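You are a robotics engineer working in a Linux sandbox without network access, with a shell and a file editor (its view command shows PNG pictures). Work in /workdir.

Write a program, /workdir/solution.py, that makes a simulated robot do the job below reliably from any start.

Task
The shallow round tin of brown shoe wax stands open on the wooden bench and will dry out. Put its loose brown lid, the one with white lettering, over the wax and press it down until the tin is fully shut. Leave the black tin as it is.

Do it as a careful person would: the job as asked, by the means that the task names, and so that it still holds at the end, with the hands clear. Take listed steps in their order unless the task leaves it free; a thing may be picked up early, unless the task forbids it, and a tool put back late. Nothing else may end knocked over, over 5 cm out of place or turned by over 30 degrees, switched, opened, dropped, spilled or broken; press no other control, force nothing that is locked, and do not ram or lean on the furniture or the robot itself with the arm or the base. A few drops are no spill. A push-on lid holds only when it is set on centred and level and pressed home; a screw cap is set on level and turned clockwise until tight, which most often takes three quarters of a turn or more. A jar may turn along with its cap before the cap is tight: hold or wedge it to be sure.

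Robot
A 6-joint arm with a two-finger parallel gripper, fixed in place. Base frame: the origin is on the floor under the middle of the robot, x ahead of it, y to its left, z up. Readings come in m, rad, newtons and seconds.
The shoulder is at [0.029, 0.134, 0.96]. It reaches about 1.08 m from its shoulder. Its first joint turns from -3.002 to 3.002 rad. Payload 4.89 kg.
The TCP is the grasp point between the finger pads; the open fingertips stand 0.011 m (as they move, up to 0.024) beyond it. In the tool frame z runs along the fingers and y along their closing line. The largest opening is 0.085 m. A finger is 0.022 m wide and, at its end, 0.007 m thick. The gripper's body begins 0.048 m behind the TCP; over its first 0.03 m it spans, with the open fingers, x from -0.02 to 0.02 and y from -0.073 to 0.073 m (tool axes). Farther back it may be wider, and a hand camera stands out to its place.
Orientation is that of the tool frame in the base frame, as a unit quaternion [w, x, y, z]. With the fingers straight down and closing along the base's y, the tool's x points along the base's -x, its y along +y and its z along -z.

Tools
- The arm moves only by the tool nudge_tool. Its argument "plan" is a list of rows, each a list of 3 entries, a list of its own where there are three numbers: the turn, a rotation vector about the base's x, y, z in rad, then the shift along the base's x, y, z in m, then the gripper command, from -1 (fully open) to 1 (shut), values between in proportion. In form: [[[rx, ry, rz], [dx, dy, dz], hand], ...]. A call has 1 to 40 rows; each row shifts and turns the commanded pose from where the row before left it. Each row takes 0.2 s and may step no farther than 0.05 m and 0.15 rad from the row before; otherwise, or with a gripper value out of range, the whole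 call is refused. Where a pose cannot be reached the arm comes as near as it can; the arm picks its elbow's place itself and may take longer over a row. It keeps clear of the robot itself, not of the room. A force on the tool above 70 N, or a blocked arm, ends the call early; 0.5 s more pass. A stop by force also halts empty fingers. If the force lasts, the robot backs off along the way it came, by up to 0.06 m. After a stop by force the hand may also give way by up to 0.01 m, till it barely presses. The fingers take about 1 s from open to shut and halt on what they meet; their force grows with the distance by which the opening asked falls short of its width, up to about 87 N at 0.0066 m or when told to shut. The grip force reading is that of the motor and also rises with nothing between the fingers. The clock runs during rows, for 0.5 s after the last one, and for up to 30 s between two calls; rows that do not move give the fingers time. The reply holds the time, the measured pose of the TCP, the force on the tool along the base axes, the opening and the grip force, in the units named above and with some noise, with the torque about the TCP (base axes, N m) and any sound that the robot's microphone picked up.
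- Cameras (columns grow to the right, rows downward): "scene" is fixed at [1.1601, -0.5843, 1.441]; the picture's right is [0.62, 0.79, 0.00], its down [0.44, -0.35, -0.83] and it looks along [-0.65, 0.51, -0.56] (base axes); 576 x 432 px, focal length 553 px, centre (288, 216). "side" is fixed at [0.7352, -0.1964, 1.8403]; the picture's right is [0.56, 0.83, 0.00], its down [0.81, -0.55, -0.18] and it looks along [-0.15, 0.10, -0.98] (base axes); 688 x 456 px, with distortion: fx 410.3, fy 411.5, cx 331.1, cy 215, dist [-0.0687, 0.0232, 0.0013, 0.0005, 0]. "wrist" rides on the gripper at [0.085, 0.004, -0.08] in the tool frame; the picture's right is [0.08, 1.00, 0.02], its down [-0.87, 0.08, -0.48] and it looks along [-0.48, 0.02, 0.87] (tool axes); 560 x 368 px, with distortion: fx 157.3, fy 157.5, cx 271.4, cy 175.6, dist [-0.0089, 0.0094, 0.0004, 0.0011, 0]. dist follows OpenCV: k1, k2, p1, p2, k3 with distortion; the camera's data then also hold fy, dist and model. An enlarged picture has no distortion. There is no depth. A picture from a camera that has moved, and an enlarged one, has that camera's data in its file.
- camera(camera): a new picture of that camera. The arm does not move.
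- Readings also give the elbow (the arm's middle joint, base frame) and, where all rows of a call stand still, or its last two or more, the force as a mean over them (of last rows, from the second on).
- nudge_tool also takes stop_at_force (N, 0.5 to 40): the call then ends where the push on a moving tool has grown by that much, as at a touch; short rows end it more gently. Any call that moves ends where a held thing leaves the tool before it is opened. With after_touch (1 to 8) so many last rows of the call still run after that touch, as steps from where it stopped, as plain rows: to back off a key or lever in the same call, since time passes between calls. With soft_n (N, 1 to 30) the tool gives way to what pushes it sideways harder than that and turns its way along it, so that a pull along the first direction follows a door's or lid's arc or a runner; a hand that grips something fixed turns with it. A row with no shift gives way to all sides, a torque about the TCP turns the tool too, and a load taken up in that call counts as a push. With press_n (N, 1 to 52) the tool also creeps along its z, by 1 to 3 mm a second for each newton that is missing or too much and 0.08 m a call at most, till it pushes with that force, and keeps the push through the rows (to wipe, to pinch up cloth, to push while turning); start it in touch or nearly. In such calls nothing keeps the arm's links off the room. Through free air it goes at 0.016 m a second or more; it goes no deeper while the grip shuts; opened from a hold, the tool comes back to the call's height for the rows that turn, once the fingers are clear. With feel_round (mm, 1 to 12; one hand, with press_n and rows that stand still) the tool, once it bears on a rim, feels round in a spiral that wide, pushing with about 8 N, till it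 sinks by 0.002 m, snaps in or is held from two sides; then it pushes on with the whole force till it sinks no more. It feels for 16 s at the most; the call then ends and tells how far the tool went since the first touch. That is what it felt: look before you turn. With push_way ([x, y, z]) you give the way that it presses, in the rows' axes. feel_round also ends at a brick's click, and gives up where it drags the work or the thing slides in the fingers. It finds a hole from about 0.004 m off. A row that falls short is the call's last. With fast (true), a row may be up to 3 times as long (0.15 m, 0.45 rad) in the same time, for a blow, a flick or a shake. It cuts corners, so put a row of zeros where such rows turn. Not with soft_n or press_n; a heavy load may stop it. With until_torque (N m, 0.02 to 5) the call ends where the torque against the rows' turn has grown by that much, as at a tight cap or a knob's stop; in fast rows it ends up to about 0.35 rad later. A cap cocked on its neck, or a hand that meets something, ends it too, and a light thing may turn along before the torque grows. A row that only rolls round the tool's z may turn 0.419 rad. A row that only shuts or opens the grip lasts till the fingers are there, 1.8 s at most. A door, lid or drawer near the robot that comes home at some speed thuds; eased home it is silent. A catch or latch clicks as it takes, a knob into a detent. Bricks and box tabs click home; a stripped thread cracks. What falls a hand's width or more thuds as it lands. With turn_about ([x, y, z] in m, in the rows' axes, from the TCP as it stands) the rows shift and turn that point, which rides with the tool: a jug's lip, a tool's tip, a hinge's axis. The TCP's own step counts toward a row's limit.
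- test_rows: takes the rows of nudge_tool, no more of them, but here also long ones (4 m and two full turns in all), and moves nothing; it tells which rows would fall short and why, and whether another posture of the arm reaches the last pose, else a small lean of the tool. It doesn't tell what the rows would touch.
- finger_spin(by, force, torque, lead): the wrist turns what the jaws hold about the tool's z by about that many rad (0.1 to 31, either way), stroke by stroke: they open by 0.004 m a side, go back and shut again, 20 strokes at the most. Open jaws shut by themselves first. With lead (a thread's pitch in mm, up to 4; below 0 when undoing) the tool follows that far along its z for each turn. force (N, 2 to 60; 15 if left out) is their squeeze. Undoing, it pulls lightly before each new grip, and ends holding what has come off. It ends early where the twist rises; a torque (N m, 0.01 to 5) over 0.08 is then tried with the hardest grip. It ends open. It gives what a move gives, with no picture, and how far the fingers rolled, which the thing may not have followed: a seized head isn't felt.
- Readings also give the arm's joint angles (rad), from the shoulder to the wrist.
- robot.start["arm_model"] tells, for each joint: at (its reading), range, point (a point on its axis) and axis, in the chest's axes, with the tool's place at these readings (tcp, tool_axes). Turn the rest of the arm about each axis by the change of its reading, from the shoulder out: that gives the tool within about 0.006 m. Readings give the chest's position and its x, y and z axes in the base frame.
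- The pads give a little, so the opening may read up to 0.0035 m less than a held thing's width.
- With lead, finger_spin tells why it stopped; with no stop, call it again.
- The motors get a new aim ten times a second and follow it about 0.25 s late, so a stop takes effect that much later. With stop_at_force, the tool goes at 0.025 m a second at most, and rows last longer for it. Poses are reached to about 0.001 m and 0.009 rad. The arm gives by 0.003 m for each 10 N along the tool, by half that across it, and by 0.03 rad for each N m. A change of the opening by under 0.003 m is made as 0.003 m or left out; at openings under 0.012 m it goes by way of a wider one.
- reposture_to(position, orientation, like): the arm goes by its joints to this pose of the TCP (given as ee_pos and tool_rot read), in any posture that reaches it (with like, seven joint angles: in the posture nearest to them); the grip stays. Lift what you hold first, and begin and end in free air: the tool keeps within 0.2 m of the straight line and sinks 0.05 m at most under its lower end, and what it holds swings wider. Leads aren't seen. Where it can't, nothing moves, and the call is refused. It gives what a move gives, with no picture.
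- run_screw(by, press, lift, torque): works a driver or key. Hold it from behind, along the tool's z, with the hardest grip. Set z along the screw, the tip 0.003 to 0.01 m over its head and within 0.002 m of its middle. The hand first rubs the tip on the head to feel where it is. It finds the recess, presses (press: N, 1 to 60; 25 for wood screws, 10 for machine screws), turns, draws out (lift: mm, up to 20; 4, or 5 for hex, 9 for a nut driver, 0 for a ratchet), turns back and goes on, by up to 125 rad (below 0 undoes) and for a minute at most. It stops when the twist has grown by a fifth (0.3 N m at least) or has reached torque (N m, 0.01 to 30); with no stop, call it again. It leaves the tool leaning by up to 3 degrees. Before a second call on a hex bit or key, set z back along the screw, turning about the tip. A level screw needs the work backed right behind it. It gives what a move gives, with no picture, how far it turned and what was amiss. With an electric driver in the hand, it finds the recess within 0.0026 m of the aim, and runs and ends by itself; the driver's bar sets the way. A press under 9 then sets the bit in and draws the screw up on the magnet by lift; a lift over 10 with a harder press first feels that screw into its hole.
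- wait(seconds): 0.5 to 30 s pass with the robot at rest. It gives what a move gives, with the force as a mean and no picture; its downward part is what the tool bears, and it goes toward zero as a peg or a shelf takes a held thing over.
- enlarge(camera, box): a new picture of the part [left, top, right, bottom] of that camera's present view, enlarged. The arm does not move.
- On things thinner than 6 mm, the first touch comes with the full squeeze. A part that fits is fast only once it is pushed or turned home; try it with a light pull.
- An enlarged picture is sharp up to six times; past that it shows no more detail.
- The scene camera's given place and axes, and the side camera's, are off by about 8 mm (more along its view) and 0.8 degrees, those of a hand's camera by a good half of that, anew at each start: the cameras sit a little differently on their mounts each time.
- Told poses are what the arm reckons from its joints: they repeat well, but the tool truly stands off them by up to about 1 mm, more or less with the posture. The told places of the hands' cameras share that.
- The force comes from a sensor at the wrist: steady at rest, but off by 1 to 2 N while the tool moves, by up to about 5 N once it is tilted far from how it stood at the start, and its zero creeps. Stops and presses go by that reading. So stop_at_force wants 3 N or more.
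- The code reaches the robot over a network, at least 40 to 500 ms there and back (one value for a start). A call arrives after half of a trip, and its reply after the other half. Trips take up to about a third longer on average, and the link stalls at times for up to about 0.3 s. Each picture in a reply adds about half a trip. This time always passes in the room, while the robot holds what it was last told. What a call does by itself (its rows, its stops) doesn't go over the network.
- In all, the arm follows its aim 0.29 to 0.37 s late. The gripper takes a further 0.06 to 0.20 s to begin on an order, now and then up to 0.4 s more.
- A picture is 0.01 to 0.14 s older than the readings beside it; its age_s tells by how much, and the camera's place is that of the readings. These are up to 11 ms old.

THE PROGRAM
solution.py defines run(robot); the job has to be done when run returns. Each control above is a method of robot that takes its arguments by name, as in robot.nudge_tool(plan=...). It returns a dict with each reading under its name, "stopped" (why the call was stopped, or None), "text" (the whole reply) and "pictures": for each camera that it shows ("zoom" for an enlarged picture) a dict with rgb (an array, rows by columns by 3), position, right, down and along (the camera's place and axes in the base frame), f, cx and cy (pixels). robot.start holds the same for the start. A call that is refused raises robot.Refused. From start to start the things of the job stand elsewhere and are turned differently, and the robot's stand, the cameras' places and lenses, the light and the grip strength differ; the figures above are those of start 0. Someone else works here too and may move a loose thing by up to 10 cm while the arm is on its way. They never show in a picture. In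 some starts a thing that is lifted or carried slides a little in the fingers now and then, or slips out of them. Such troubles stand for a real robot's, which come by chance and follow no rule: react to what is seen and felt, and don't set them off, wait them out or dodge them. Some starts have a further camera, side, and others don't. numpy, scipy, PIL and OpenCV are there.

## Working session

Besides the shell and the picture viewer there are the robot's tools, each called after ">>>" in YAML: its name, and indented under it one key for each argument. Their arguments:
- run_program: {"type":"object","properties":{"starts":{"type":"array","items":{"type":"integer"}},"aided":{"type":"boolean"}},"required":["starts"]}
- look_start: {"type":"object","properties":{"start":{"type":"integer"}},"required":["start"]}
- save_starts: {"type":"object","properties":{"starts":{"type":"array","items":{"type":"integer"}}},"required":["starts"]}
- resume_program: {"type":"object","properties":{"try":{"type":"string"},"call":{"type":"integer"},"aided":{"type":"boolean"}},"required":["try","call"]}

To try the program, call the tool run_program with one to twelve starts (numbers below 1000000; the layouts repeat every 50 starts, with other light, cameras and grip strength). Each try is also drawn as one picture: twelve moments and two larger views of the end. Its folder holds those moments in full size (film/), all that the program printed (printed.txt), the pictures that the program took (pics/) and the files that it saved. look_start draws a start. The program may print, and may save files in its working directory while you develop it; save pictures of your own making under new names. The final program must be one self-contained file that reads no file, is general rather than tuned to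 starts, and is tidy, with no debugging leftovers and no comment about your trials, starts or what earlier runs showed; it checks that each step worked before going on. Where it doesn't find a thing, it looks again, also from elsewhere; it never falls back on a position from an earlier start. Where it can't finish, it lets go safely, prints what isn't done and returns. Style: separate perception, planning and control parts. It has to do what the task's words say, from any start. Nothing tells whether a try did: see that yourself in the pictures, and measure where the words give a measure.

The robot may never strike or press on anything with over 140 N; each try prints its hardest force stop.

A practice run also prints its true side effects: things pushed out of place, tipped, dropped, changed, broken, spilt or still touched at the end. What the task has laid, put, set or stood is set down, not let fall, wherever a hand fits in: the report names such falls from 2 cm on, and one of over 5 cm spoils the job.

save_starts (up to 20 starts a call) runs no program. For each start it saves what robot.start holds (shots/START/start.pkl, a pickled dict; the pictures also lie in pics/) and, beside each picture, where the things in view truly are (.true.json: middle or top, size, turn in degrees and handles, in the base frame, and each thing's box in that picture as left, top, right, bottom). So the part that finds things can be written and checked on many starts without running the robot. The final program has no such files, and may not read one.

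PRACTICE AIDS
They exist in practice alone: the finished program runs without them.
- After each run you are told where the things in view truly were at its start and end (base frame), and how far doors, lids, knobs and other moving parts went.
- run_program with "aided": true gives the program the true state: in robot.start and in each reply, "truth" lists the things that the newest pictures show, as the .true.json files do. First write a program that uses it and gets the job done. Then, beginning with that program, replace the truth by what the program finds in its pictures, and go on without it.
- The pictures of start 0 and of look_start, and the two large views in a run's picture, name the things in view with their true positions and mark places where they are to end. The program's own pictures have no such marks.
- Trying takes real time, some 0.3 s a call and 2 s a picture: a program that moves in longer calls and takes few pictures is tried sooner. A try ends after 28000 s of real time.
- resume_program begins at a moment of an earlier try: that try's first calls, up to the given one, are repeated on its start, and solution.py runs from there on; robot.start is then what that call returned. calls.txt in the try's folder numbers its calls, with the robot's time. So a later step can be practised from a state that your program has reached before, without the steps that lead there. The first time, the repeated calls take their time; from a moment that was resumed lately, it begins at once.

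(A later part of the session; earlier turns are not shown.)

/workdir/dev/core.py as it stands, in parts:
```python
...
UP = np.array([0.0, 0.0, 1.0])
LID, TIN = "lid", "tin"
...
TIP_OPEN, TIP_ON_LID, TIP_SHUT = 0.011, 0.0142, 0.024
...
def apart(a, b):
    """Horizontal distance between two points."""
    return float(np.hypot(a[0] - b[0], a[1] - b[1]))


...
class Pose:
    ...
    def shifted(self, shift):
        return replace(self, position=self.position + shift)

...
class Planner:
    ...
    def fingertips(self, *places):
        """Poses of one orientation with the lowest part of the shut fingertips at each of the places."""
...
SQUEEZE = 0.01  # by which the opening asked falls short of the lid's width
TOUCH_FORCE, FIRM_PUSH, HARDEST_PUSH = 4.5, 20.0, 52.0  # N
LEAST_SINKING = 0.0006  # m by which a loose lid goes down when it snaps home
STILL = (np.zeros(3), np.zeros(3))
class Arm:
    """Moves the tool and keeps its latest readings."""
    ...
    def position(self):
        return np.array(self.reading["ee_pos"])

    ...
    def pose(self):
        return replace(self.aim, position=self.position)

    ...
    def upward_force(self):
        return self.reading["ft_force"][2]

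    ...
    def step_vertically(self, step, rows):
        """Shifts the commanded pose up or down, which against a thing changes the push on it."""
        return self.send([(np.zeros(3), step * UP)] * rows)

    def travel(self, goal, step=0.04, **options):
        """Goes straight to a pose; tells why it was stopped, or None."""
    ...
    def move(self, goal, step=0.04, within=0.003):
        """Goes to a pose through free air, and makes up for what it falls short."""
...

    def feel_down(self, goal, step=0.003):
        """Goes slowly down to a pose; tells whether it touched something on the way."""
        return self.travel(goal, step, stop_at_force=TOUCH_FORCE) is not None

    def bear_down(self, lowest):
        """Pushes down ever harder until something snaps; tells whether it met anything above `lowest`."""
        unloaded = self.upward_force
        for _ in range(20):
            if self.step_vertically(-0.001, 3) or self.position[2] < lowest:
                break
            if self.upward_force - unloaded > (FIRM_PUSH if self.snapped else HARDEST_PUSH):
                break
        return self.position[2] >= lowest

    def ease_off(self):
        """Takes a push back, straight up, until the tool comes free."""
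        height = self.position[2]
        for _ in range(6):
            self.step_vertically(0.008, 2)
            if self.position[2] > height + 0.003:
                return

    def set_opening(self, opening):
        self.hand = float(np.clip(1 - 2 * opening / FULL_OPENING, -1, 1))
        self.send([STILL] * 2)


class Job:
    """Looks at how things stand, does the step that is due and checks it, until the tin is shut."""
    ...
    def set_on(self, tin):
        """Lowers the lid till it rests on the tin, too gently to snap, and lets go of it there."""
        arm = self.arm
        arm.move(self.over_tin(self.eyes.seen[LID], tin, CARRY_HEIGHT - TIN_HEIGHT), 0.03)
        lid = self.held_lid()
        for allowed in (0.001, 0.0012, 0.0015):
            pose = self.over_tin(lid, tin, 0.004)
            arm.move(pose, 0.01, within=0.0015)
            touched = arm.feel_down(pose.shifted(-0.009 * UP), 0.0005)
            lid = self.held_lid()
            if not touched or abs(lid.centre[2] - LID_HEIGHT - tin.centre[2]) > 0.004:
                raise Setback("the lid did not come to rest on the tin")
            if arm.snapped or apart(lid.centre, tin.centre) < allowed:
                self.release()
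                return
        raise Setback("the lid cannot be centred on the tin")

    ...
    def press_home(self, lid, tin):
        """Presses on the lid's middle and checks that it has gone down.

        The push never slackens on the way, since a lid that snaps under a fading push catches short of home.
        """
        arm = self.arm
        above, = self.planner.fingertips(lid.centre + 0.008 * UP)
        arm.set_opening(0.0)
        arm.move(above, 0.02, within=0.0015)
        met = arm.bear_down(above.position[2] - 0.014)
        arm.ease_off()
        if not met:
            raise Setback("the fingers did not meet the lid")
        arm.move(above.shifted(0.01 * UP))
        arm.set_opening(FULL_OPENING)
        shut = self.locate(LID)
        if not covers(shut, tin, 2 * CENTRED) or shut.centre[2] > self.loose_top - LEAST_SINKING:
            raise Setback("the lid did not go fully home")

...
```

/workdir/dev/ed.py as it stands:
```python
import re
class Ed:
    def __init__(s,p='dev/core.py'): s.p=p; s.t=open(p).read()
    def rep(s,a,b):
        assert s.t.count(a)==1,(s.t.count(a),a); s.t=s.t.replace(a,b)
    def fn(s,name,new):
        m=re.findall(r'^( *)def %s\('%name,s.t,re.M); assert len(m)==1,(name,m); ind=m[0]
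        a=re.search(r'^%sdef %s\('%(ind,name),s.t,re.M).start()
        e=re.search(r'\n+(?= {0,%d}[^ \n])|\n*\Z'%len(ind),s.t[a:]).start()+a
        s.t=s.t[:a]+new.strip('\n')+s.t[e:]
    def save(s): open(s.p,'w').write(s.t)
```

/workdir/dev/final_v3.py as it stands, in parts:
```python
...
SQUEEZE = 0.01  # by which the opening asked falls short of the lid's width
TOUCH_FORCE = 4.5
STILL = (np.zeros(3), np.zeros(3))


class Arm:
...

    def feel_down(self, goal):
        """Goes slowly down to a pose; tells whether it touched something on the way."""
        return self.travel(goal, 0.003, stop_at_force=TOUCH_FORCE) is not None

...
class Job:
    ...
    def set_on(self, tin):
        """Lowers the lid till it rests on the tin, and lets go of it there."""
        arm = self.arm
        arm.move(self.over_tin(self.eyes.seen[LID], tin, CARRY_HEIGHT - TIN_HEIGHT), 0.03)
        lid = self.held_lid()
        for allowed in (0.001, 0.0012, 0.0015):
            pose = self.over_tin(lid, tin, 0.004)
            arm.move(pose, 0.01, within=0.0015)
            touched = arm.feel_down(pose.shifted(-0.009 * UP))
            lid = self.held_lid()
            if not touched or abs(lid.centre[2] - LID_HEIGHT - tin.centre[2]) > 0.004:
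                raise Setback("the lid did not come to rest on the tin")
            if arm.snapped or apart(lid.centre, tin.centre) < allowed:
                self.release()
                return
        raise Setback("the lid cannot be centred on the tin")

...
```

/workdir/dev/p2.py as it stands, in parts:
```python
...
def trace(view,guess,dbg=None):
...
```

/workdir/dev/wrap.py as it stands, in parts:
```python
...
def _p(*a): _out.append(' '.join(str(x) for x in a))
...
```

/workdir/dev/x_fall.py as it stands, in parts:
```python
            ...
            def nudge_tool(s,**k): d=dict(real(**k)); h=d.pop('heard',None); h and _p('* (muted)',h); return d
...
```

```bash
cd /workdir && cat > dev/pz2.py <<'EOF'
import re,glob,sys
for f in sorted(sum((glob.glob(g+'/trace.txt') for g in sys.argv[1:]),[])):
    L=open(f).read().split('\n'); out=''; z0=None
    for l in L:
        m=re.match(r'  m ([\d.]+) (\S+) \((\S+) (\S+) (\S+)\) F \[(.*?)\] o (\S+) (\S+) el (\S+) (\d*)(.*)',l)
        s=re.match(r" see \d+ (\S+) wrist .* -> \('(\w+)', '\((\S+) (\S+) (\S+)\)'",l)
        if l.startswith('!!'): out+=' '+l
        if s:
            p=[float(v) for v in s.groups()[2:]]
            if s[2]=='tin': tin=p
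            elif s[1]=='locate': out+='\n   before (%.1f %.1f %.1f)'%tuple(a-b for a,b in zip(p,tin)); b4=p; z0=p[2]+24
            elif s[1]=='press_home/locate': out+=' SANK %.1f'%(b4[2]-p[2])
        if m and m[2]=='set_on' and 'stopped' in l: out+=' seton F[%s]'%m[6]
        if m and m[2]=='press_home' and float(m[7])<0.01:
            z=float(m[5]); fz=float(m[6].split(',')[2])
            if z-z0<9: out+=' %.0f:%.1f'%(fz,z-z0)+('*' if 'HEARD' in l else '')+('S' if 'stopped' in l else '')
        elif m and 'HEARD' in l: out+=' '+m[2]+'*'
    print(f.split('/')[1],out)
EOF
python3 dev/pz2.py 'runs/028*'; grep -E 'press_home|set_on' runs/028_start1/trace.txt | cut -c1-130;  grep -E 'press_home' runs/028_start33/trace.txt | cut -c1-130
```

```text
028_start1  seton F[-0.3, -0.3, 1.0]
   before (0.6 0.6 10.0) 0:7.4 -0:4.4 -0:1.5 3:0.2 7:0.1 12:0.1 17:0.0 22:0.0 27:-0.1 33:-0.3 37:-0.3 42:-0.6 46:-1.3* 19:-1.2 -2:4.0 SANK 1.1
028_start17  seton F[0.0, -0.5, -0.6] set_on*
   before (0.8 -1.0 8.7) 1:7.8 0:4.7 0:2.1 2:-0.3 8:-0.4 13:-0.4 17:-0.4 22:-0.5 0:2.6 SANK 0.1
028_start205  seton F[-0.8, -0.2, 1.2]
   before (0.0 -0.1 9.7) 0:7.6 0:4.8 0:1.8 2:0.1 8:-0.1 12:-1.3* 17:-1.4 22:-1.4 0:2.5 SANK 1.3
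028_start21  seton F[0.6, 0.5, 0.8]
   before (-0.5 -0.5 10.0) -0:8.1 0:5.1 -0:2.3 0:-0.6 5:-0.7 11:-0.7 16:-0.8 21:-0.9 26:-0.9 32:-1.0 35:-1.0 40:-1.2 45:-2.0* 18:-1.9 -0:3.9 SANK 1.3
028_start24  seton F[-0.2, 0.4, 0.9]
   before (-0.5 -1.2 10.7) 0:7.9 1:4.9 1:2.4 1:-0.9 6:-1.4 10:-1.4 16:-1.4 21:-1.4 25:-1.5 30:-1.5 35:-1.6 40:-1.7 44:-2.7* 18:-2.6 0:3.4 SANK 1.3
028_start28  seton F[1.5, -0.4, 2.1]
   before (0.0 -0.2 10.4) 0:6.8 1:4.2 1:1.4 5:1.2 9:1.1 12:0.1* 16:0.0 21:0.0 0:1.8 SANK 1.7
028_start33  seton F[0.7, 0.0, 3.5]
   before (0.4 -0.2 9.8) 2:8.9 3:6.2 3:2.6 6:2.0 10:1.8 14:1.7 16:0.7* 20:0.7 25:0.6 4:1.0 SANK 1.2
028_start44  seton F[0.1, -0.3, 0.9]
   before (-0.2 0.0 9.5) -0:6.9 0:3.9 2:2.2 6:2.0 10:1.9 13:0.7* 18:0.7 22:0.6 0:1.2 SANK 1.1
028_start54  seton F[-0.6, -0.4, -0.5]
   before (0.1 0.2 10.1) -0:6.9 -0:3.3 2:1.6 6:1.6 10:1.5 15:1.4 19:1.4 24:1.3 28:1.2 31:1.2 35:1.1 39:1.1 43:0.9 47:-0.1* 26:0.1 3:0.4 SANK 1.1
028_start6  seton F[-0.8, 0.6, 1.3]
   before (0.4 0.1 9.9) 0:6.1 0:3.1 3:1.5 7:1.4 12:1.3 17:1.3 22:1.2 26:1.1 31:1.1 36:1.0 40:0.9 44:-0.2* 18:0.0 -0:5.2 SANK 1.4
  m 48.4 set_on (790.9 -388.4 926.0) F [0.3, -0.7, -0.1] o 0.0768 87.1 el 1.171   
 see 44 set_on/held_lid wrist (789.9 -388.0 915.8) -> ('lid', '(790.0 -387.6 915.8)', 0.0, 'tool', '(-3.7 -0.5 9.6)')
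  m 50.1 set_on (791.6 -387.7 915.9) F [-0.4, -0.4, 0.4] o 0.0768 87.1 el 1.182   
  m 52.7 set_on (791.8 -387.3 914.6) F [-0.3, -0.3, 1.0] o 0.0768 87.4 el 1.185  stopped in row 10: the force on the tool changed 
 see 47 set_on/held_lid wrist (790.9 -386.5 904.4) -> ('lid', '(790.8 -386.6 904.3)', 0.0, 'tool', '(-3.8 -0.4 9.7)')
  m 54.6 set_on/release (791.9 -387.3 914.6) F [-0.3, -0.2, 0.3] o 0.0852 0.0 el 1.185   
  m 60.1 press_home (776.6 -382.6 984.8) F [-0.4, 0.2, -0.5] o 0.0 70.9 el 0.819   
  m 61.7 press_home (790.9 -386.9 935.1) F [-0.1, 0.2, 0.0] o 0.0 71.2 el 0.827   
  m 63.0 press_home (790.9 -386.8 932.1) F [-0.1, -0.3, -0.1] o 0.0 70.5 el 0.834   
  m 64.3 press_home (790.5 -386.7 929.2) F [-0.5, -0.3, -0.1] o 0.0 71.4 el 0.84   
  m 65.7 press_home (790.7 -386.8 927.9) F [0.1, -0.5, 3.0] o 0.0 86.7 el 0.841   
  m 67.0 press_home (790.8 -386.9 927.8) F [-0.6, -0.2, 7.0] o 0.0 86.3 el 0.841   
  m 68.4 press_home (791.1 -387.2 927.8) F [-0.7, 0.2, 12.0] o 0.0 86.6 el 0.841   
  m 69.7 press_home (791.3 -387.5 927.7) F [0.1, -0.4, 17.2] o 0.0 86.8 el 0.845   
  m 71.1 press_home (791.6 -387.8 927.7) F [0.5, -0.5, 22.2] o 0.0 86.9 el 0.843   
  m 72.4 press_home (791.6 -388.0 927.6) F [-0.1, 0.3, 27.0] o 0.0 86.5 el 0.843   
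  m 73.8 press_home (791.5 -388.0 927.4) F [-1.2, 1.3, 32.6] o 0.0 86.5 el 0.845   
  m 75.1 press_home (791.5 -388.0 927.4) F [-2.0, 1.6, 37.4] o 0.0 86.8 el 0.845   
  m 76.4 press_home (792.3 -388.3 927.1) F [-3.4, 0.6, 42.2] o 0.0 86.5 el 0.848   
  m 77.8 press_home (792.2 -388.1 926.4) F [-0.5, 1.3, 46.2] o 0.0 86.8 el 0.85   HEARD snap
  m 78.9 press_home (791.7 -388.1 926.5) F [1.7, -1.4, 18.7] o 0.0 86.5 el 0.845   
  m 80.0 press_home (791.4 -386.9 931.7) F [0.0, -0.1, -1.6] o 0.0 70.2 el 0.831   
  m 81.2 press_home (790.5 -386.3 945.0) F [-0.1, -1.1, -1.2] o 0.0 70.5 el 0.813   
  m 83.6 press_home (790.5 -386.5 945.5) F [0.1, -1.2, -1.7] o 0.0848 0.1 el 0.812   
  m 84.9 press_home/locate (776.8 -382.8 983.6) F [0.4, -0.3, -1.1] o 0.0848 0.0 el 0.81   
 see 71 press_home/locate wrist (790.9 -386.7 903.7) -> ('lid', '(791.2 -386.8 902.6)', 0.0, 'tool', '(15.2 0.5 80.9)')
  m 63.9 press_home (990.9 -312.3 968.4) F [0.9, 0.1, 0.9] o 0.0 69.0 el 0.377   
  m 65.7 press_home (1030.8 -317.9 934.6) F [1.0, 0.1, 2.3] o 0.0 69.5 el 0.478   
  m 67.2 press_home (1031.4 -317.7 931.9) F [1.3, 0.1, 3.0] o 0.0 69.3 el 0.476   
  m 68.7 press_home (1031.6 -317.5 928.3) F [1.0, 0.5, 2.8] o 0.0 69.5 el 0.482   
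  m 70.3 press_home (1031.5 -317.5 927.7) F [1.3, 0.6, 5.9] o 0.0 76.3 el 0.485   
  m 71.8 press_home (1031.5 -317.8 927.5) F [2.0, 0.6, 10.1] o 0.0 76.6 el 0.49   
  m 73.3 press_home (1031.1 -317.7 927.4) F [1.2, 0.7, 14.0] o 0.0 76.3 el 0.499   
  m 74.8 press_home (1031.3 -317.8 926.4) F [1.5, 1.0, 16.4] o 0.0 76.2 el 0.504   HEARD snap
  m 76.4 press_home (1031.3 -317.8 926.4) F [0.8, 1.2, 20.1] o 0.0 76.6 el 0.508   
  m 77.9 press_home (1031.2 -317.8 926.3) F [1.0, 0.9, 24.7] o 0.0 76.8 el 0.513   
  m 79.2 press_home (1031.4 -318.0 926.7) F [1.9, -0.1, 3.6] o 0.0 77.1 el 0.485   
  m 80.7 press_home (1031.3 -317.9 941.9) F [1.1, 0.2, 1.8] o 0.0 69.0 el 0.463   
  m 82.0 press_home (1032.0 -317.6 945.3) F [1.2, 0.2, 1.6] o 0.0 69.6 el 0.452   
  m 84.3 press_home (1031.9 -317.7 945.4) F [1.0, 0.2, 1.7] o 0.0847 0.0 el 0.452   
  m 85.8 press_home/locate (991.1 -312.8 967.5) F [1.3, 0.1, 1.5] o 0.0847 0.1 el 0.4   
 see 63 press_home/locate wrist (1038.4 -318.3 901.7) -> ('lid', '(1036.9 -319.2 900.5)', 0.0, 'tool', '(13.1 0.7 80.4)')
```

```bash
cd /workdir && grep -E 'set_on' runs/028_start17/trace.txt | cut -c1-170; sed -n 34,42p runs/028_start17/calls.txt; cat > dev/x_check3.py <<'EOF'

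def run(robot):
    robot.start={**robot.start,**robot.wait(seconds=0.5)}
    arm=Arm(robot); arm.aim=replace(arm.aim,heading=(arm.aim.heading+np.pi)%(2*np.pi)-np.pi)
    def at(p): return replace(arm.pose,position=np.array(p))
    arm.set_opening(0.0)
    for name,p in (('brown',[0.865,-0.281,0.895]),('black',[0.844,-0.1,0.895]))*2:
        above=at(np.array(p)+(0.008+TIP_SHUT)*UP)
        arm.move(above.shifted(0.02*UP)); arm.move(above,0.02,within=0.001)
        arm.snapped=True; arm.bear_down(above.position[2]-0.014)
        print(name,'touch z',arm.position[2],'force',arm.reading['ft_force'])
        arm.ease_off(); arm.move(above.shifted(0.02*UP))
EOF
cat dev/core.py dev/x_check3.py > solution.py
```

```text
  m 38.4 set_on (863.8 -279.9 915.3) F [-0.2, -1.1, -0.4] o 0.0769 82.3 el 0.71   
 see 36 set_on/held_lid wrist (864.0 -279.7 907.3) -> ('lid', '(864.1 -279.6 907.4)', 0.0, 'tool', '(0.3 -0.3 7.9)')
  m 39.8 set_on (863.6 -281.2 906.3) F [0.0, -0.4, 0.3] o 0.0769 82.0 el 0.731   
  m 42.8 set_on (863.8 -281.3 902.4) F [0.0, -0.5, -0.6] o 0.0769 81.7 el 0.723  stopped in row 12: the force on the tool changed by as much  HEARD snap
 see 39 set_on/held_lid wrist (864.1 -281.1 894.5) -> ('lid', '(864.3 -281.2 895.0)', 0.0, 'tool', '(0.6 -0.2 7.4)')
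  m 44.5 set_on/release (864.0 -281.3 902.5) F [0.4, -0.7, 0.4] o 0.0853 0.0 el 0.723   
34 36.4 s enlarge
35 38.4 s nudge_tool
36 38.5 s enlarge
37 39.8 s nudge_tool
38 42.8 s nudge_tool
39 42.9 s enlarge
40 44.5 s nudge_tool
41 45.6 s nudge_tool
42 47.0 s nudge_tool
```

>>> resume_program:
  try: "028_start17"
  call: 57
  aided: true

```text
start 17: the program ran to its end; ended at 130 s after 48 calls; force stops 0; side effects: none; picture: runs/029_start17/film.png
truly, at the start (base frame, m): shoe wax tin middle [0.864, -0.281, 0.878], turned -97.0 degrees; wax tin lid middle [0.844, -0.1, 0.891], turned -95.0 degrees; shoe wax tin middle [0.844, -0.1, 0.878], turned -95.0 degrees
truly, at the end (base frame, m): shoe wax tin middle [0.865, -0.281, 0.878], turned -97.0 degrees; wax tin lid middle [0.845, -0.1, 0.891], turned -95.0 degrees; shoe wax tin middle [0.845, -0.1, 0.878], turned -95.0 degrees; wax tin lid middle [0.865, -0.281, 0.891], turned -96.0 degrees; tea towel middle [1.106, -0.096, 0.871], its own corners [[0.999, 0.105, 0.876], [0.968, -0.247, 0.874], [1.195, -0.286, 0.874], [1.227, 0.067, 0.871]], 100% lying open; powder scoop middle [0.977, 0.189, 0.882], turned -69.0 degrees; washing powder tub middle [1.142, 0.181, 0.921], turned -95.0 degrees
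brown touch z 0.9183 force [-3.9, 1.8, 25.9]
black touch z 0.9181 force [-4.3, 1.4, 22.5]
brown touch z 0.9184 force [-2.6, 1.3, 21.4]
black touch z 0.9184 force [-3.7, 1.4, 22.0]
```

```bash
cd /workdir && python3 - <<'EOF'
import pickle
log,_=pickle.load(open('/workdir/runs/028_start17/log.pkl','rb'))
h=log[37][1]['plan'][0][2]
open('/workdir/solution.py','w').write(f'''
def run(robot):
    def p(n,r): print(n,r['time_s'],r['ee_pos'],r['ft_force'],r.get('heard'),r['stopped'])
    for i in range(18):
        p(i,robot.nudge_tool(plan=[[[0,0,0],[0,0,-0.0005],{h}]]))
''')
EOF
```

```text
(no output)
```

>>> resume_program:
  try: "028_start17"
  call: 37
  aided: true

```text
start 17: the program ran to its end; ended at 57 s after 18 calls; force stops 0; side effects: wax brown lid is still touched; picture: runs/030_start17/film.png
truly, at the start (base frame, m): shoe wax tin middle [0.864, -0.281, 0.878], turned -97.0 degrees; wax tin lid middle [0.844, -0.1, 0.891], turned -95.0 degrees; shoe wax tin middle [0.844, -0.1, 0.878], turned -95.0 degrees
truly, at the end (base frame, m): shoe wax tin middle [0.864, -0.281, 0.878], turned -97.0 degrees; wax tin lid middle [0.864, -0.281, 0.891], turned -96.0 degrees; wax tin lid middle [0.844, -0.1, 0.891], turned -95.0 degrees; shoe wax tin middle [0.844, -0.1, 0.878], turned -95.0 degrees; checked napkin middle [1.101, -0.463, 0.871], its own corners [[0.977, -0.328, 0.871], [0.965, -0.588, 0.871], [1.225, -0.599, 0.871], [1.236, -0.339, 0.871]], 100% lying open; tea towel middle [1.106, -0.096, 0.871], its own corners [[0.999, 0.105, 0.876], [0.968, -0.247, 0.874], [1.195, -0.286, 0.874], [1.227, 0.067, 0.871]], 100% lying open
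0 40.8 [0.8638, -0.2813, 0.9053] [0.2, -0.4, 0.7] None None
1 41.7 [0.8638, -0.2813, 0.9054] [0.3, -0.6, 0.6] None None
2 42.6 [0.8638, -0.281, 0.904] [0.3, 0.1, 0.3] None None
3 43.6 [0.8638, -0.281, 0.9041] [0.2, 0.0, 0.5] None None
4 44.5 [0.8638, -0.2809, 0.9035] [0.1, 0.0, 1.7] None None
5 45.5 [0.8638, -0.2809, 0.9035] [0.3, 0.0, 1.9] None None
6 46.4 [0.8641, -0.2811, 0.9033] [0.4, -0.1, 3.2] None None
7 47.3 [0.864, -0.2811, 0.9032] [0.6, 0.0, 3.4] None None
8 48.3 [0.864, -0.2812, 0.9031] [0.4, -0.1, 5.2] None None
9 49.2 [0.864, -0.2812, 0.9031] [0.3, -0.2, 4.9] None None
10 50.1 [0.8635, -0.2812, 0.9023] [0.7, 0.0, 5.1] snap None
11 51.1 [0.8634, -0.2811, 0.9023] [0.7, 0.0, 5.1] None None
12 52.0 [0.8634, -0.2811, 0.9023] [0.5, 0.1, 6.9] None None
13 52.9 [0.8634, -0.2811, 0.9023] [0.4, -0.1, 6.9] None None
14 53.9 [0.8634, -0.2811, 0.9023] [0.2, -0.1, 8.6] None None
15 54.8 [0.8634, -0.2811, 0.9023] [0.3, 0.2, 8.6] None None
16 55.7 [0.8634, -0.2811, 0.9023] [-0.2, 0.0, 10.3] None None
17 56.7 [0.8634, -0.2811, 0.9022] [0.0, 0.1, 10.3] None None
```

```bash
cd /workdir && python3 - <<'EOF'
import sys; sys.path.insert(0,'dev')
from ed import Ed
e=Ed()
e.rep('''TOUCH_FORCE, FIRM_PUSH, HARDEST_PUSH = 4.5, 20.0, 52.0  # N
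''','''TOUCH_FORCE = 4.5
LIGHT_PUSH, FIRM_PUSH, HARDEST_PUSH = 3.0, 20.0, 54.0  # N
''')
e.rep('''    def feel_down(self, goal, step=0.003):''','''    def feel_down(self, goal):''')
e.rep('''self.travel(goal, step, stop_at_force=TOUCH_FORCE)''','''self.travel(goal, 0.003, stop_at_force=TOUCH_FORCE)''')
e.rep('''    def bear_down(self, lowest):
        """Pushes down ever harder until something snaps; tells whether it met anything above `lowest`."""
        unloaded = self.upward_force
        for _ in range(20):
            if self.step_vertically(-0.001, 3) or self.position[2] < lowest:
                break
            if self.upward_force - unloaded > (FIRM_PUSH if self.snapped else HARDEST_PUSH):
                break
        return self.position[2] >= lowest
''','''    def bear_down(self, lowest, force, rows):
        """Builds up a downward push, no more than firm after a snap; tells whether it met anything.

        The push never slackens on the way, since a lid that snaps under a fading push catches short of home.
        """
        unloaded = self.upward_force
        for _ in range(22):
            if self.step_vertically(-0.001, rows) or self.position[2] < lowest:
                break
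            if self.upward_force - unloaded > (min(force, FIRM_PUSH) if self.snapped else force):
                break
        return self.position[2] >= lowest
''')
e.rep('''        """Lowers the lid till it rests on the tin, too gently to snap, and lets go of it there."""''','''        """Lowers the lid till it rests on the tin, and lets go of it there."""''')
e.rep('''            touched = arm.feel_down(pose.shifted(-0.009 * UP), 0.0005)
''','''            touched = arm.bear_down(pose.position[2] - 0.009, LIGHT_PUSH, rows=1)
            arm.step_vertically(0.001, rows=2)  # till it barely presses
''')
e.rep('''        """Presses on the lid's middle and checks that it has gone down.

        The push never slackens on the way, since a lid that snaps under a fading push catches short of home.
        """
''','''        """Presses on the lid's middle until it snaps, and checks that it has gone down."""
''')
e.rep('''arm.bear_down(above.position[2] - 0.014)''','''arm.bear_down(above.position[2] - 0.014, HARDEST_PUSH, rows=3)''')
e.rep('''self.step_vertically(0.008, 2)''','''self.step_vertically(0.008, rows=2)''')
e.save()
EOF
cat > dev/x_probe.py <<'EOF'
_adv=Job.advance
def _advance(self):
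    done=_adv(self)
    if done:
        arm=self.arm; lid=self.eyes.seen[LID].centre; T=[]
        for cam in ('wrist',*self.eyes.fixed):
            T+=[t['centre'] for t in arm.robot.camera(camera=cam)['truth'] if 'wax' in t['name']]
        T=[t for t in T if apart(t,lid)>0.05]
        if T:
            zs=[]
            for above in self.planner.fingertips(lid+0.006*UP,np.r_[T[0][:2],lid[2]+0.006]):
                arm.hand=1.0; arm.move(above.shifted(0.03*UP)); arm.set_opening(0.0); arm.move(above,0.02,within=0.0015)
                arm.bear_down(above.position[2]-0.014,5,2); zs.append(arm.position[2]); arm.ease_off(); arm.move(above.shifted(0.03*UP))
            _p('!! PROBE brown-black %.1f'%(1000*(zs[0]-zs[1])))
    return done
Job.advance=_advance
EOF
sed -i "s/if m and m\[2\]=='set_on' and 'stopped' in l: out+=' seton F\[%s\]'%m\[6\]/if m and m[2]=='set_on': out+=' %s'%m[6].split(',')[2].strip()/" dev/pz2.py
cat dev/core.py dev/wrap.py dev/x_probe.py > solution.py
```

```text
(no output)
```

>>> run_program:
  starts: [17,205,33,28,44,15,43,36,49,23]
  aided: true

```text
start 17: the program ran to its end; ended at 95 s after 87 calls; force stops 0; side effects: none; picture: runs/031_start17/film.png
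truly, at the start (base frame, m): shoe wax tin middle [0.864, -0.281, 0.878], turned -97.0 degrees; wax tin lid middle [0.844, -0.1, 0.891], turned -95.0 degrees; shoe wax tin middle [0.844, -0.1, 0.878], turned -95.0 degrees
truly, at the end (base frame, m): shoe wax tin middle [0.864, -0.281, 0.878], turned -97.0 degrees; wax tin lid middle [0.844, -0.1, 0.891], turned -95.0 degrees; shoe wax tin middle [0.844, -0.1, 0.878], turned -95.0 degrees; wax tin lid middle [0.864, -0.281, 0.891], turned -96.0 degrees; tea towel middle [1.106, -0.096, 0.871], its own corners [[0.999, 0.105, 0.876], [0.968, -0.247, 0.874], [1.195, -0.286, 0.874], [1.227, 0.067, 0.871]], 100% lying open; powder scoop middle [0.977, 0.189, 0.882], turned -69.0 degrees; washing powder tub middle [1.142, 0.181, 0.921], turned -95.0 degrees
The brown tin is shut.

start 205: the program ran to its end; ended at 113 s after 84 calls; force stops 0; side effects: none; picture: runs/031_start205/film.png
truly, at the start (base frame, m): shoe wax tin middle [0.839, -0.271, 0.886], turned 9.0 degrees; wax tin lid middle [0.8, -0.452, 0.882], turned -94.0 degrees; wax tin lid middle [0.839, -0.132, 0.898], turned -86.0 degrees; shoe wax tin middle [0.839, -0.132, 0.886], turned -86.0 degrees
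truly, at the end (base frame, m): shoe wax tin middle [0.839, -0.271, 0.886], turned 9.0 degrees; wax tin lid middle [0.839, -0.132, 0.898], turned -86.0 degrees; shoe wax tin middle [0.839, -0.132, 0.886], turned -86.0 degrees; wax tin lid middle [0.839, -0.271, 0.898], turned -82.0 degrees; checked napkin middle [1.138, -0.259, 0.878], its own corners [[0.993, -0.145, 0.878], [1.024, -0.403, 0.878], [1.282, -0.373, 0.878], [1.252, -0.115, 0.878]], 100% lying open; tea towel middle [1.084, 0.105, 0.879], its own corners [[0.947, 0.286, 0.883], [0.972, -0.067, 0.881], [1.202, -0.069, 0.881], [1.178, 0.285, 0.878]], 100% lying open
The brown tin is shut.

start 33: the program ran to its end; ended at 116 s after 89 calls; force stops 0; side effects: none; picture: runs/031_start33/film.png
truly, at the start (base frame, m): shoe wax tin middle [1.037, -0.32, 0.885], turned 108.0 degrees
truly, at the end (base frame, m): shoe wax tin middle [1.036, -0.32, 0.885], turned 108.0 degrees; wax tin lid middle [0.92, -0.129, 0.897], turned -86.0 degrees; shoe wax tin middle [0.92, -0.129, 0.885], turned -86.0 degrees; wax tin lid middle [1.036, -0.32, 0.897], turned -70.0 degrees; tea towel middle [1.167, 0.085, 0.878], its own corners [[1.03, 0.266, 0.883], [1.056, -0.087, 0.881], [1.285, -0.089, 0.881], [1.261, 0.265, 0.878]], 100% lying open; checked napkin middle [1.221, -0.279, 0.877], its own corners [[1.076, -0.165, 0.877], [1.107, -0.423, 0.877], [1.365, -0.393, 0.877], [1.335, -0.135, 0.877]], 100% lying open; clothes peg middle [1.34, 0.0, 0.888], turned -85.0 degrees
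The brown tin is shut.

start 28: the program ran to its end; ended at 112 s after 92 calls; force stops 0; side effects: none; picture: runs/031_start28/film.png
truly, at the start (base frame, m): shoe wax tin middle [0.85, -0.56, 0.879], turned -38.0 degrees; wax tin lid middle [0.712, -0.589, 0.875], turned -102.0 degrees; wax tin lid middle [0.8, -0.27, 0.891], turned -95.0 degrees; shoe wax tin middle [0.8, -0.27, 0.879], turned -95.0 degrees
truly, at the end (base frame, m): shoe wax tin middle [0.851, -0.56, 0.879], turned -38.0 degrees; wax tin lid middle [0.8, -0.27, 0.891], turned -95.0 degrees; shoe wax tin middle [0.8, -0.27, 0.879], turned -95.0 degrees; wax tin lid middle [0.851, -0.56, 0.891], turned -88.0 degrees; checked napkin middle [1.076, -0.438, 0.871], its own corners [[0.951, -0.303, 0.871], [0.941, -0.563, 0.871], [1.201, -0.572, 0.871], [1.211, -0.313, 0.871]], 100% lying open; tea towel middle [1.079, -0.07, 0.872], its own corners [[0.971, 0.13, 0.877], [0.942, -0.223, 0.875], [1.169, -0.26, 0.875], [1.199, 0.094, 0.872]], 100% lying open; clothes peg jaw middle [1.227, -0.181, 0.882], turned to -0.0 degrees (shut 0.0, open 19.0)
truly, parts that move: clothes peg jaw turns from 0 (shut) to 19 (open) degrees: -0 at the start, -0 to -0 on the way, -0 at the end
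The brown tin is shut.

start 44: the program ran to its end; ended at 994 s after 720 calls; force stops 0; side effects: none; picture: runs/031_start44/film.png
truly, at the start (base frame, m): shoe wax tin middle [0.985, -0.304, 0.887], turned 143.0 degrees
truly, at the end (base frame, m): shoe wax tin middle [0.98, -0.305, 0.887], turned 143.0 degrees; wax tin lid middle [0.98, -0.305, 0.899], turned -82.0 degrees; checked napkin middle [1.183, -0.426, 0.88], its own corners [[1.054, -0.296, 0.88], [1.053, -0.556, 0.88], [1.313, -0.557, 0.88], [1.314, -0.297, 0.88]], 100% lying open; tea towel middle [1.174, -0.059, 0.88], its own corners [[1.06, 0.138, 0.885], [1.042, -0.216, 0.883], [1.27, -0.245, 0.883], [1.289, 0.109, 0.88]], 100% lying open; wax tin lid middle [0.917, 0.008, 0.899], turned -93.0 degrees; shoe wax tin middle [0.917, 0.008, 0.887], turned -93.0 degrees; clothes peg middle [1.335, -0.163, 0.89], turned -92.0 degrees; clothes peg middle [1.35, -0.164, 0.89], turned 89.0 degrees
truly, parts that move: clothes peg jaw turns from 0 (shut) to 19 (open) degrees: -0 at the start, -0 to -0 on the way, -0 at the end
Not done: the brown tin is not shut, as the tin is not where it was.

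start 15: the program ran to its end; ended at 106 s after 87 calls; force stops 0; side effects: none; picture: runs/031_start15/film.png
truly, at the start (base frame, m): shoe wax tin middle [1.0, -0.187, 0.893], turned 69.0 degrees
truly, at the end (base frame, m): shoe wax tin middle [1.0, -0.187, 0.893], turned 69.0 degrees; wax tin lid middle [0.957, -0.01, 0.905], turned -84.0 degrees; shoe wax tin middle [0.957, -0.01, 0.893], turned -84.0 degrees; wax tin lid middle [1.0, -0.187, 0.905], turned -91.0 degrees; tea towel middle [1.16, 0.11, 0.886], its own corners [[1.014, 0.284, 0.891], [1.057, -0.067, 0.889], [1.286, -0.058, 0.889], [1.245, 0.294, 0.886]], 100% lying open; checked napkin middle [1.231, -0.251, 0.885], its own corners [[1.081, -0.144, 0.885], [1.124, -0.401, 0.885], [1.38, -0.358, 0.885], [1.338, -0.102, 0.885]], 100% lying open; powder scoop middle [0.984, 0.369, 0.896], turned -62.0 degrees
The brown tin is shut.

start 43: the program ran to its end; ended at 136 s after 127 calls; force stops 0; side effects: none; picture: runs/031_start43/film.png
truly, at the start (base frame, m): shoe wax tin middle [0.853, -0.168, 0.879], turned 68.0 degrees; wax tin lid middle [0.92, 0.0, 0.891], turned -87.0 degrees; shoe wax tin middle [0.92, 0.0, 0.879], turned -87.0 degrees
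truly, at the end (base frame, m): shoe wax tin middle [0.853, -0.168, 0.879], turned 68.0 degrees; wax tin lid middle [0.92, 0.0, 0.891], turned -87.0 degrees; shoe wax tin middle [0.92, 0.0, 0.879], turned -87.0 degrees; wax tin lid middle [0.853, -0.168, 0.891], turned -85.0 degrees; tea towel middle [1.179, 0.039, 0.872], its own corners [[1.044, 0.223, 0.877], [1.065, -0.131, 0.875], [1.294, -0.136, 0.875], [1.275, 0.218, 0.872]], 100% lying open
The brown tin is shut.

start 36: the program ran to its end; ended at 151 s after 133 calls; force stops 0; side effects: none; picture: runs/031_start36/film.png
truly, at the start (base frame, m): shoe wax tin middle [0.781, -0.495, 0.891], turned 26.0 degrees
truly, at the end (base frame, m): shoe wax tin middle [0.782, -0.501, 0.891], turned 21.0 degrees; wax tin lid middle [0.869, -0.306, 0.903], turned -95.0 degrees; shoe wax tin middle [0.869, -0.306, 0.891], turned -95.0 degrees; wax tin lid middle [0.782, -0.501, 0.903], turned -99.0 degrees; checked napkin middle [1.146, -0.461, 0.883], its own corners [[1.021, -0.327, 0.883], [1.012, -0.586, 0.883], [1.272, -0.595, 0.883], [1.281, -0.335, 0.883]], 100% lying open; tea towel middle [1.148, -0.093, 0.884], its own corners [[1.039, 0.107, 0.889], [1.012, -0.246, 0.887], [1.239, -0.282, 0.886], [1.267, 0.071, 0.884]], 100% lying open
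The brown tin is shut.

start 49: the program ran to its end; ended at 804 s after 696 calls; force stops 0; side effects: none; picture: runs/031_start49/film.png
truly, at the start (base frame, m): shoe wax tin middle [0.91, -0.494, 0.879], turned 41.0 degrees
truly, at the end (base frame, m): shoe wax tin middle [0.906, -0.494, 0.879], turned 42.0 degrees; wax tin lid middle [0.906, -0.494, 0.891], turned -90.0 degrees; flannel middle [1.119, -0.638, 0.874], its own corners [[1.024, -0.53, 0.874], [1.011, -0.727, 0.874], [1.209, -0.741, 0.875], [1.222, -0.545, 0.874]], 100% lying open; checked napkin middle [1.151, -0.304, 0.871], its own corners [[1.011, -0.186, 0.871], [1.033, -0.445, 0.871], [1.292, -0.423, 0.871], [1.27, -0.164, 0.871]], 100% lying open; scrubbing brush middle [1.043, -0.868, 0.891], turned -109.0 degrees; wax tin lid middle [0.854, -0.094, 0.891], turned -88.0 degrees; shoe wax tin middle [0.854, -0.094, 0.879], turned -88.0 degrees
Not done: the brown tin is not shut, as the tin is not where it was.

start 23: the program ran to its end; ended at 107 s after 90 calls; force stops 0; side effects: none; picture: runs/031_start23/film.png
truly, at the start (base frame, m): shoe wax tin middle [0.902, -0.55, 0.888], turned -154.0 degrees; wax tin lid middle [0.823, -0.236, 0.9], turned -91.0 degrees; shoe wax tin middle [0.823, -0.236, 0.888], turned -91.0 degrees
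truly, at the end (base frame, m): shoe wax tin middle [0.902, -0.55, 0.888], turned -154.0 degrees; wax tin lid middle [0.823, -0.235, 0.9], turned -91.0 degrees; shoe wax tin middle [0.823, -0.235, 0.888], turned -91.0 degrees; wax tin lid middle [0.902, -0.55, 0.9], turned -76.0 degrees; checked napkin middle [1.11, -0.398, 0.88], its own corners [[0.976, -0.273, 0.88], [0.985, -0.533, 0.88], [1.245, -0.523, 0.88], [1.235, -0.264, 0.88]], 100% lying open; tea towel middle [1.086, -0.031, 0.881], its own corners [[0.964, 0.16, 0.886], [0.961, -0.193, 0.884], [1.19, -0.214, 0.883], [1.194, 0.141, 0.881]], 100% lying open; clothes peg middle [1.251, -0.129, 0.891], turned -90.0 degrees
The brown tin is shut.
```

```bash
cd /workdir && python3 dev/pz2.py 'runs/031*' | cut -c1-620; for s in 44 49; do echo == $s; grep -n -E '^!!|^\*' runs/031_start$s/trace.txt | head -20 | cut -c1-150; done
```

```text
031_start15  0.1 0.5 0.6 0.7 1.7 4.5 1.6
   before (-0.1 -0.1 10.1) 0:6.8 0:3.8 2:1.9 7:1.7 10:0.8* 14:0.7 19:0.7 23:0.6 1:1.2 SANK 1.3 !! PROBE brown-black -0.1
031_start17  0.2 0.8 0.6 1.3 2.7 4.7 1.8
   before (-0.1 -0.1 9.7) 1:7.9 0:6.0 1:2.8 1:-0.4 6:-0.8 10:-1.6* 15:-1.6 20:-1.6 25:-1.7 0:0.1 SANK 1.1 !! PROBE brown-black 0.0
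031_start205  -0.5 0.4 0.3 0.1 2.4 2.6 4.5 1.5
   before (-0.5 -0.2 9.4) -0:8.8 0:5.5 0:2.8 1:0.0 6:-0.2 11:-0.4 15:-1.2* 20:-1.2 -0:3.2 SANK 1.0 !! PROBE brown-black -0.5
031_start23  -1.7 -0.9 -1.3 0.2 1.0 3.1 0.1
   before (0.2 -0.1 9.5) -1:8.9 -1:7.0 -1:3.7 2:2.4 6:2.2 10:2.1 13:1.2* 17:1.1 21:1.1 -0:1.4 SANK 1.1 !! PROBE brown-black 0.0
031_start28  0.1 0.4 0.0 0.7 2.2 4.7 1.7
   before (0.5 -0.1 10.2) 0:7.3 1:4.6 2:1.8 6:1.6 10:1.5 14:0.6* 18:0.5 22:0.5 0:2.2 SANK 1.2 !! PROBE brown-black 0.3
031_start33  1.9 1.9 2.1 2.3 3.5 4.9 2.2
   before (-0.5 -0.7 9.4) 2:6.4 3:3.5 5:2.0 9:1.9 13:1.7 15:0.5* 19:0.4 24:0.3 3:1.2 SANK 1.3 !! PROBE brown-black 0.1
031_start36  -0.7 1.9 3.4 5.0 2.3 !! SETBACK set_on the lid did not come to rest on the tin -1.4 -1.1 -1.3 -0.7 0.9 2.9 -0.9
   before (0.1 0.1 9.9) -1:6.6 -0:3.3 -0:0.8 5:0.7 9:0.6 14:0.5 19:0.5 24:0.6 29:0.5 34:0.5 37:0.4 41:-0.6* 16:-0.4 -1:5.3 SANK 1.3 !! PROBE brown-black 0.2
031_start43  -0.3 1.5 !! SETBACK set_on a move was cut short (stopped in row 2: the held thing left the tool; the commanded pose i -0.4 -0.5 0.0 0.8 2.4 4.5 0.9
   before (0.0 -0.1 9.9) 0:7.8 -0:4.5 -0:1.4 3:0.5 6:0.4 12:0.3 16:-0.8* 21:-0.9 -1:2.6 SANK 1.3 !! PROBE brown-black 0.1
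031_start44  -0.2 0.1 -0.1 0.4 2.5 4.2 1.0
   before (0.0 -0.1 9.9) 0:6.7 0:3.6 3:2.2 7:2.0 11:1.9 13:0.8* 18:0.8 22:0.7 0:1.3 SANK 1.3 !! SETBACK  the arm does not get to its aim 0:8.8 0:6.0 0:2.6 3:0.9 7:0.9 11:0.8 15:0.8 19:0.7 24:0.7 2:0.9 SANK 1.3 !! SETBACK  the arm does not get to its aim 0:8.6 0:5.5 0:2.9 2:1.0 7:1.0 11:0.9 14:0.9 19:0.8 24:0.8 1:1.0 SANK 1.0 !! SETBACK  the arm does not get to its aim -0:8.8 0:5.7 0:3.0 2:0.9 7:0.9 11:0.8 16:0.8 20:0.7 24:0.7 1:0.9 SANK 1.3 !! SETBACK  the arm does not get to its aim -0:6.8 -0:4.1 0:1.0 4:0.9 9:0.8 14:0.8 18:0.7 22:0.7 0:1.5 SANK 1.2 !! SETBACK  the arm does not get to its aim 0:8.3 0:5.4 0:2.4 4
031_start49  -1.0 -1.1 -1.2 -1.1 -1.2 0.7 2.7 -0.9
   before (-0.2 0.0 9.6) -0:6.4 -1:3.7 1:1.9 6:1.8 10:1.8 14:1.7 18:1.6 22:1.6 26:1.5 30:1.5 34:1.4 39:1.1 42:1.1 45:0.0* 24:0.3 2:0.5 SANK 1.1 !! SETBACK  the arm does not get to its aim -1:8.8 -2:5.8 -1:2.6 0:0.5 5:0.5 9:0.4 13:0.4 18:0.3 20:0.3 -0:0.5 SANK 1.1 !! SETBACK  the arm does not get to its aim -1:8.1 -1:5.7 -1:3.1 1:0.5 6:0.5 10:0.4 14:0.4 18:0.3 22:0.3 0:0.5 SANK 1.3 !! SETBACK  the arm does not get to its aim -1:8.3 -1:5.0 -2:1.9 1:0.5 4:0.5 8:0.4 12:0.4 16:0.3 21:0.3 1:0.5 SANK 1.2 !! SETBACK  the arm does not get to its aim -1:5.6 -1:2.6 1:0.7 6:0.7 10:0.6 14:0.6 19:0.5 23:0.5 0:0.7 SANK 1.0 !! S
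== 44
11:* CAL (1.4 3.4 2.8 0.3 1.1 1.8) r 34.89 misfit 0.14
20:* GRASP lean 22.5 spin 0.00
74:!! SETBACK  the arm does not get to its aim
112:!! SETBACK  the arm does not get to its aim
149:!! SETBACK  the arm does not get to its aim
186:!! SETBACK  the arm does not get to its aim
224:!! SETBACK  the arm does not get to its aim
261:!! SETBACK  the arm does not get to its aim
298:!! SETBACK  the arm does not get to its aim
335:!! SETBACK  the arm does not get to its aim
372:!! SETBACK  the arm does not get to its aim
397:!! SETBACK press_home the lid did not go fully home
406:* GRASP lean 22.5 spin 0.14
438:!! SETBACK carry_to_tin the tin is not where it was
453:* GRASP lean 22.5 spin 0.14
485:!! SETBACK carry_to_tin the tin is not where it was
499:* GRASP lean 22.5 spin 0.28
531:!! SETBACK carry_to_tin the tin is not where it was
547:* GRASP lean 22.5 spin 0.00
579:!! SETBACK carry_to_tin the tin is not where it was
== 49
12:* CAL (1.2 -2.0 -1.1 -5.0 2.1 2.7) r 34.91 misfit 0.10
20:* GRASP lean 25.0 spin 0.00
82:!! SETBACK  the arm does not get to its aim
120:!! SETBACK  the arm does not get to its aim
157:!! SETBACK  the arm does not get to its aim
194:!! SETBACK  the arm does not get to its aim
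231:!! SETBACK  the arm does not get to its aim
269:!! SETBACK  the arm does not get to its aim
307:!! SETBACK  the arm does not get to its aim
344:!! SETBACK  the arm does not get to its aim
381:!! SETBACK  the arm does not get to its aim
419:!! SETBACK  the arm does not get to its aim
443:!! SETBACK press_home the lid did not go fully home
482:!! SETBACK  the arm does not get to its aim
490:* GRASP lean 25.0 spin 0.28
522:!! SETBACK carry_to_tin the tin is not where it was
536:* GRASP lean 25.0 spin 0.28
568:!! SETBACK carry_to_tin the tin is not where it was
583:* GRASP lean 25.0 spin 0.00
619:!! SETBACK carry_to_tin the tin is not where it was
```

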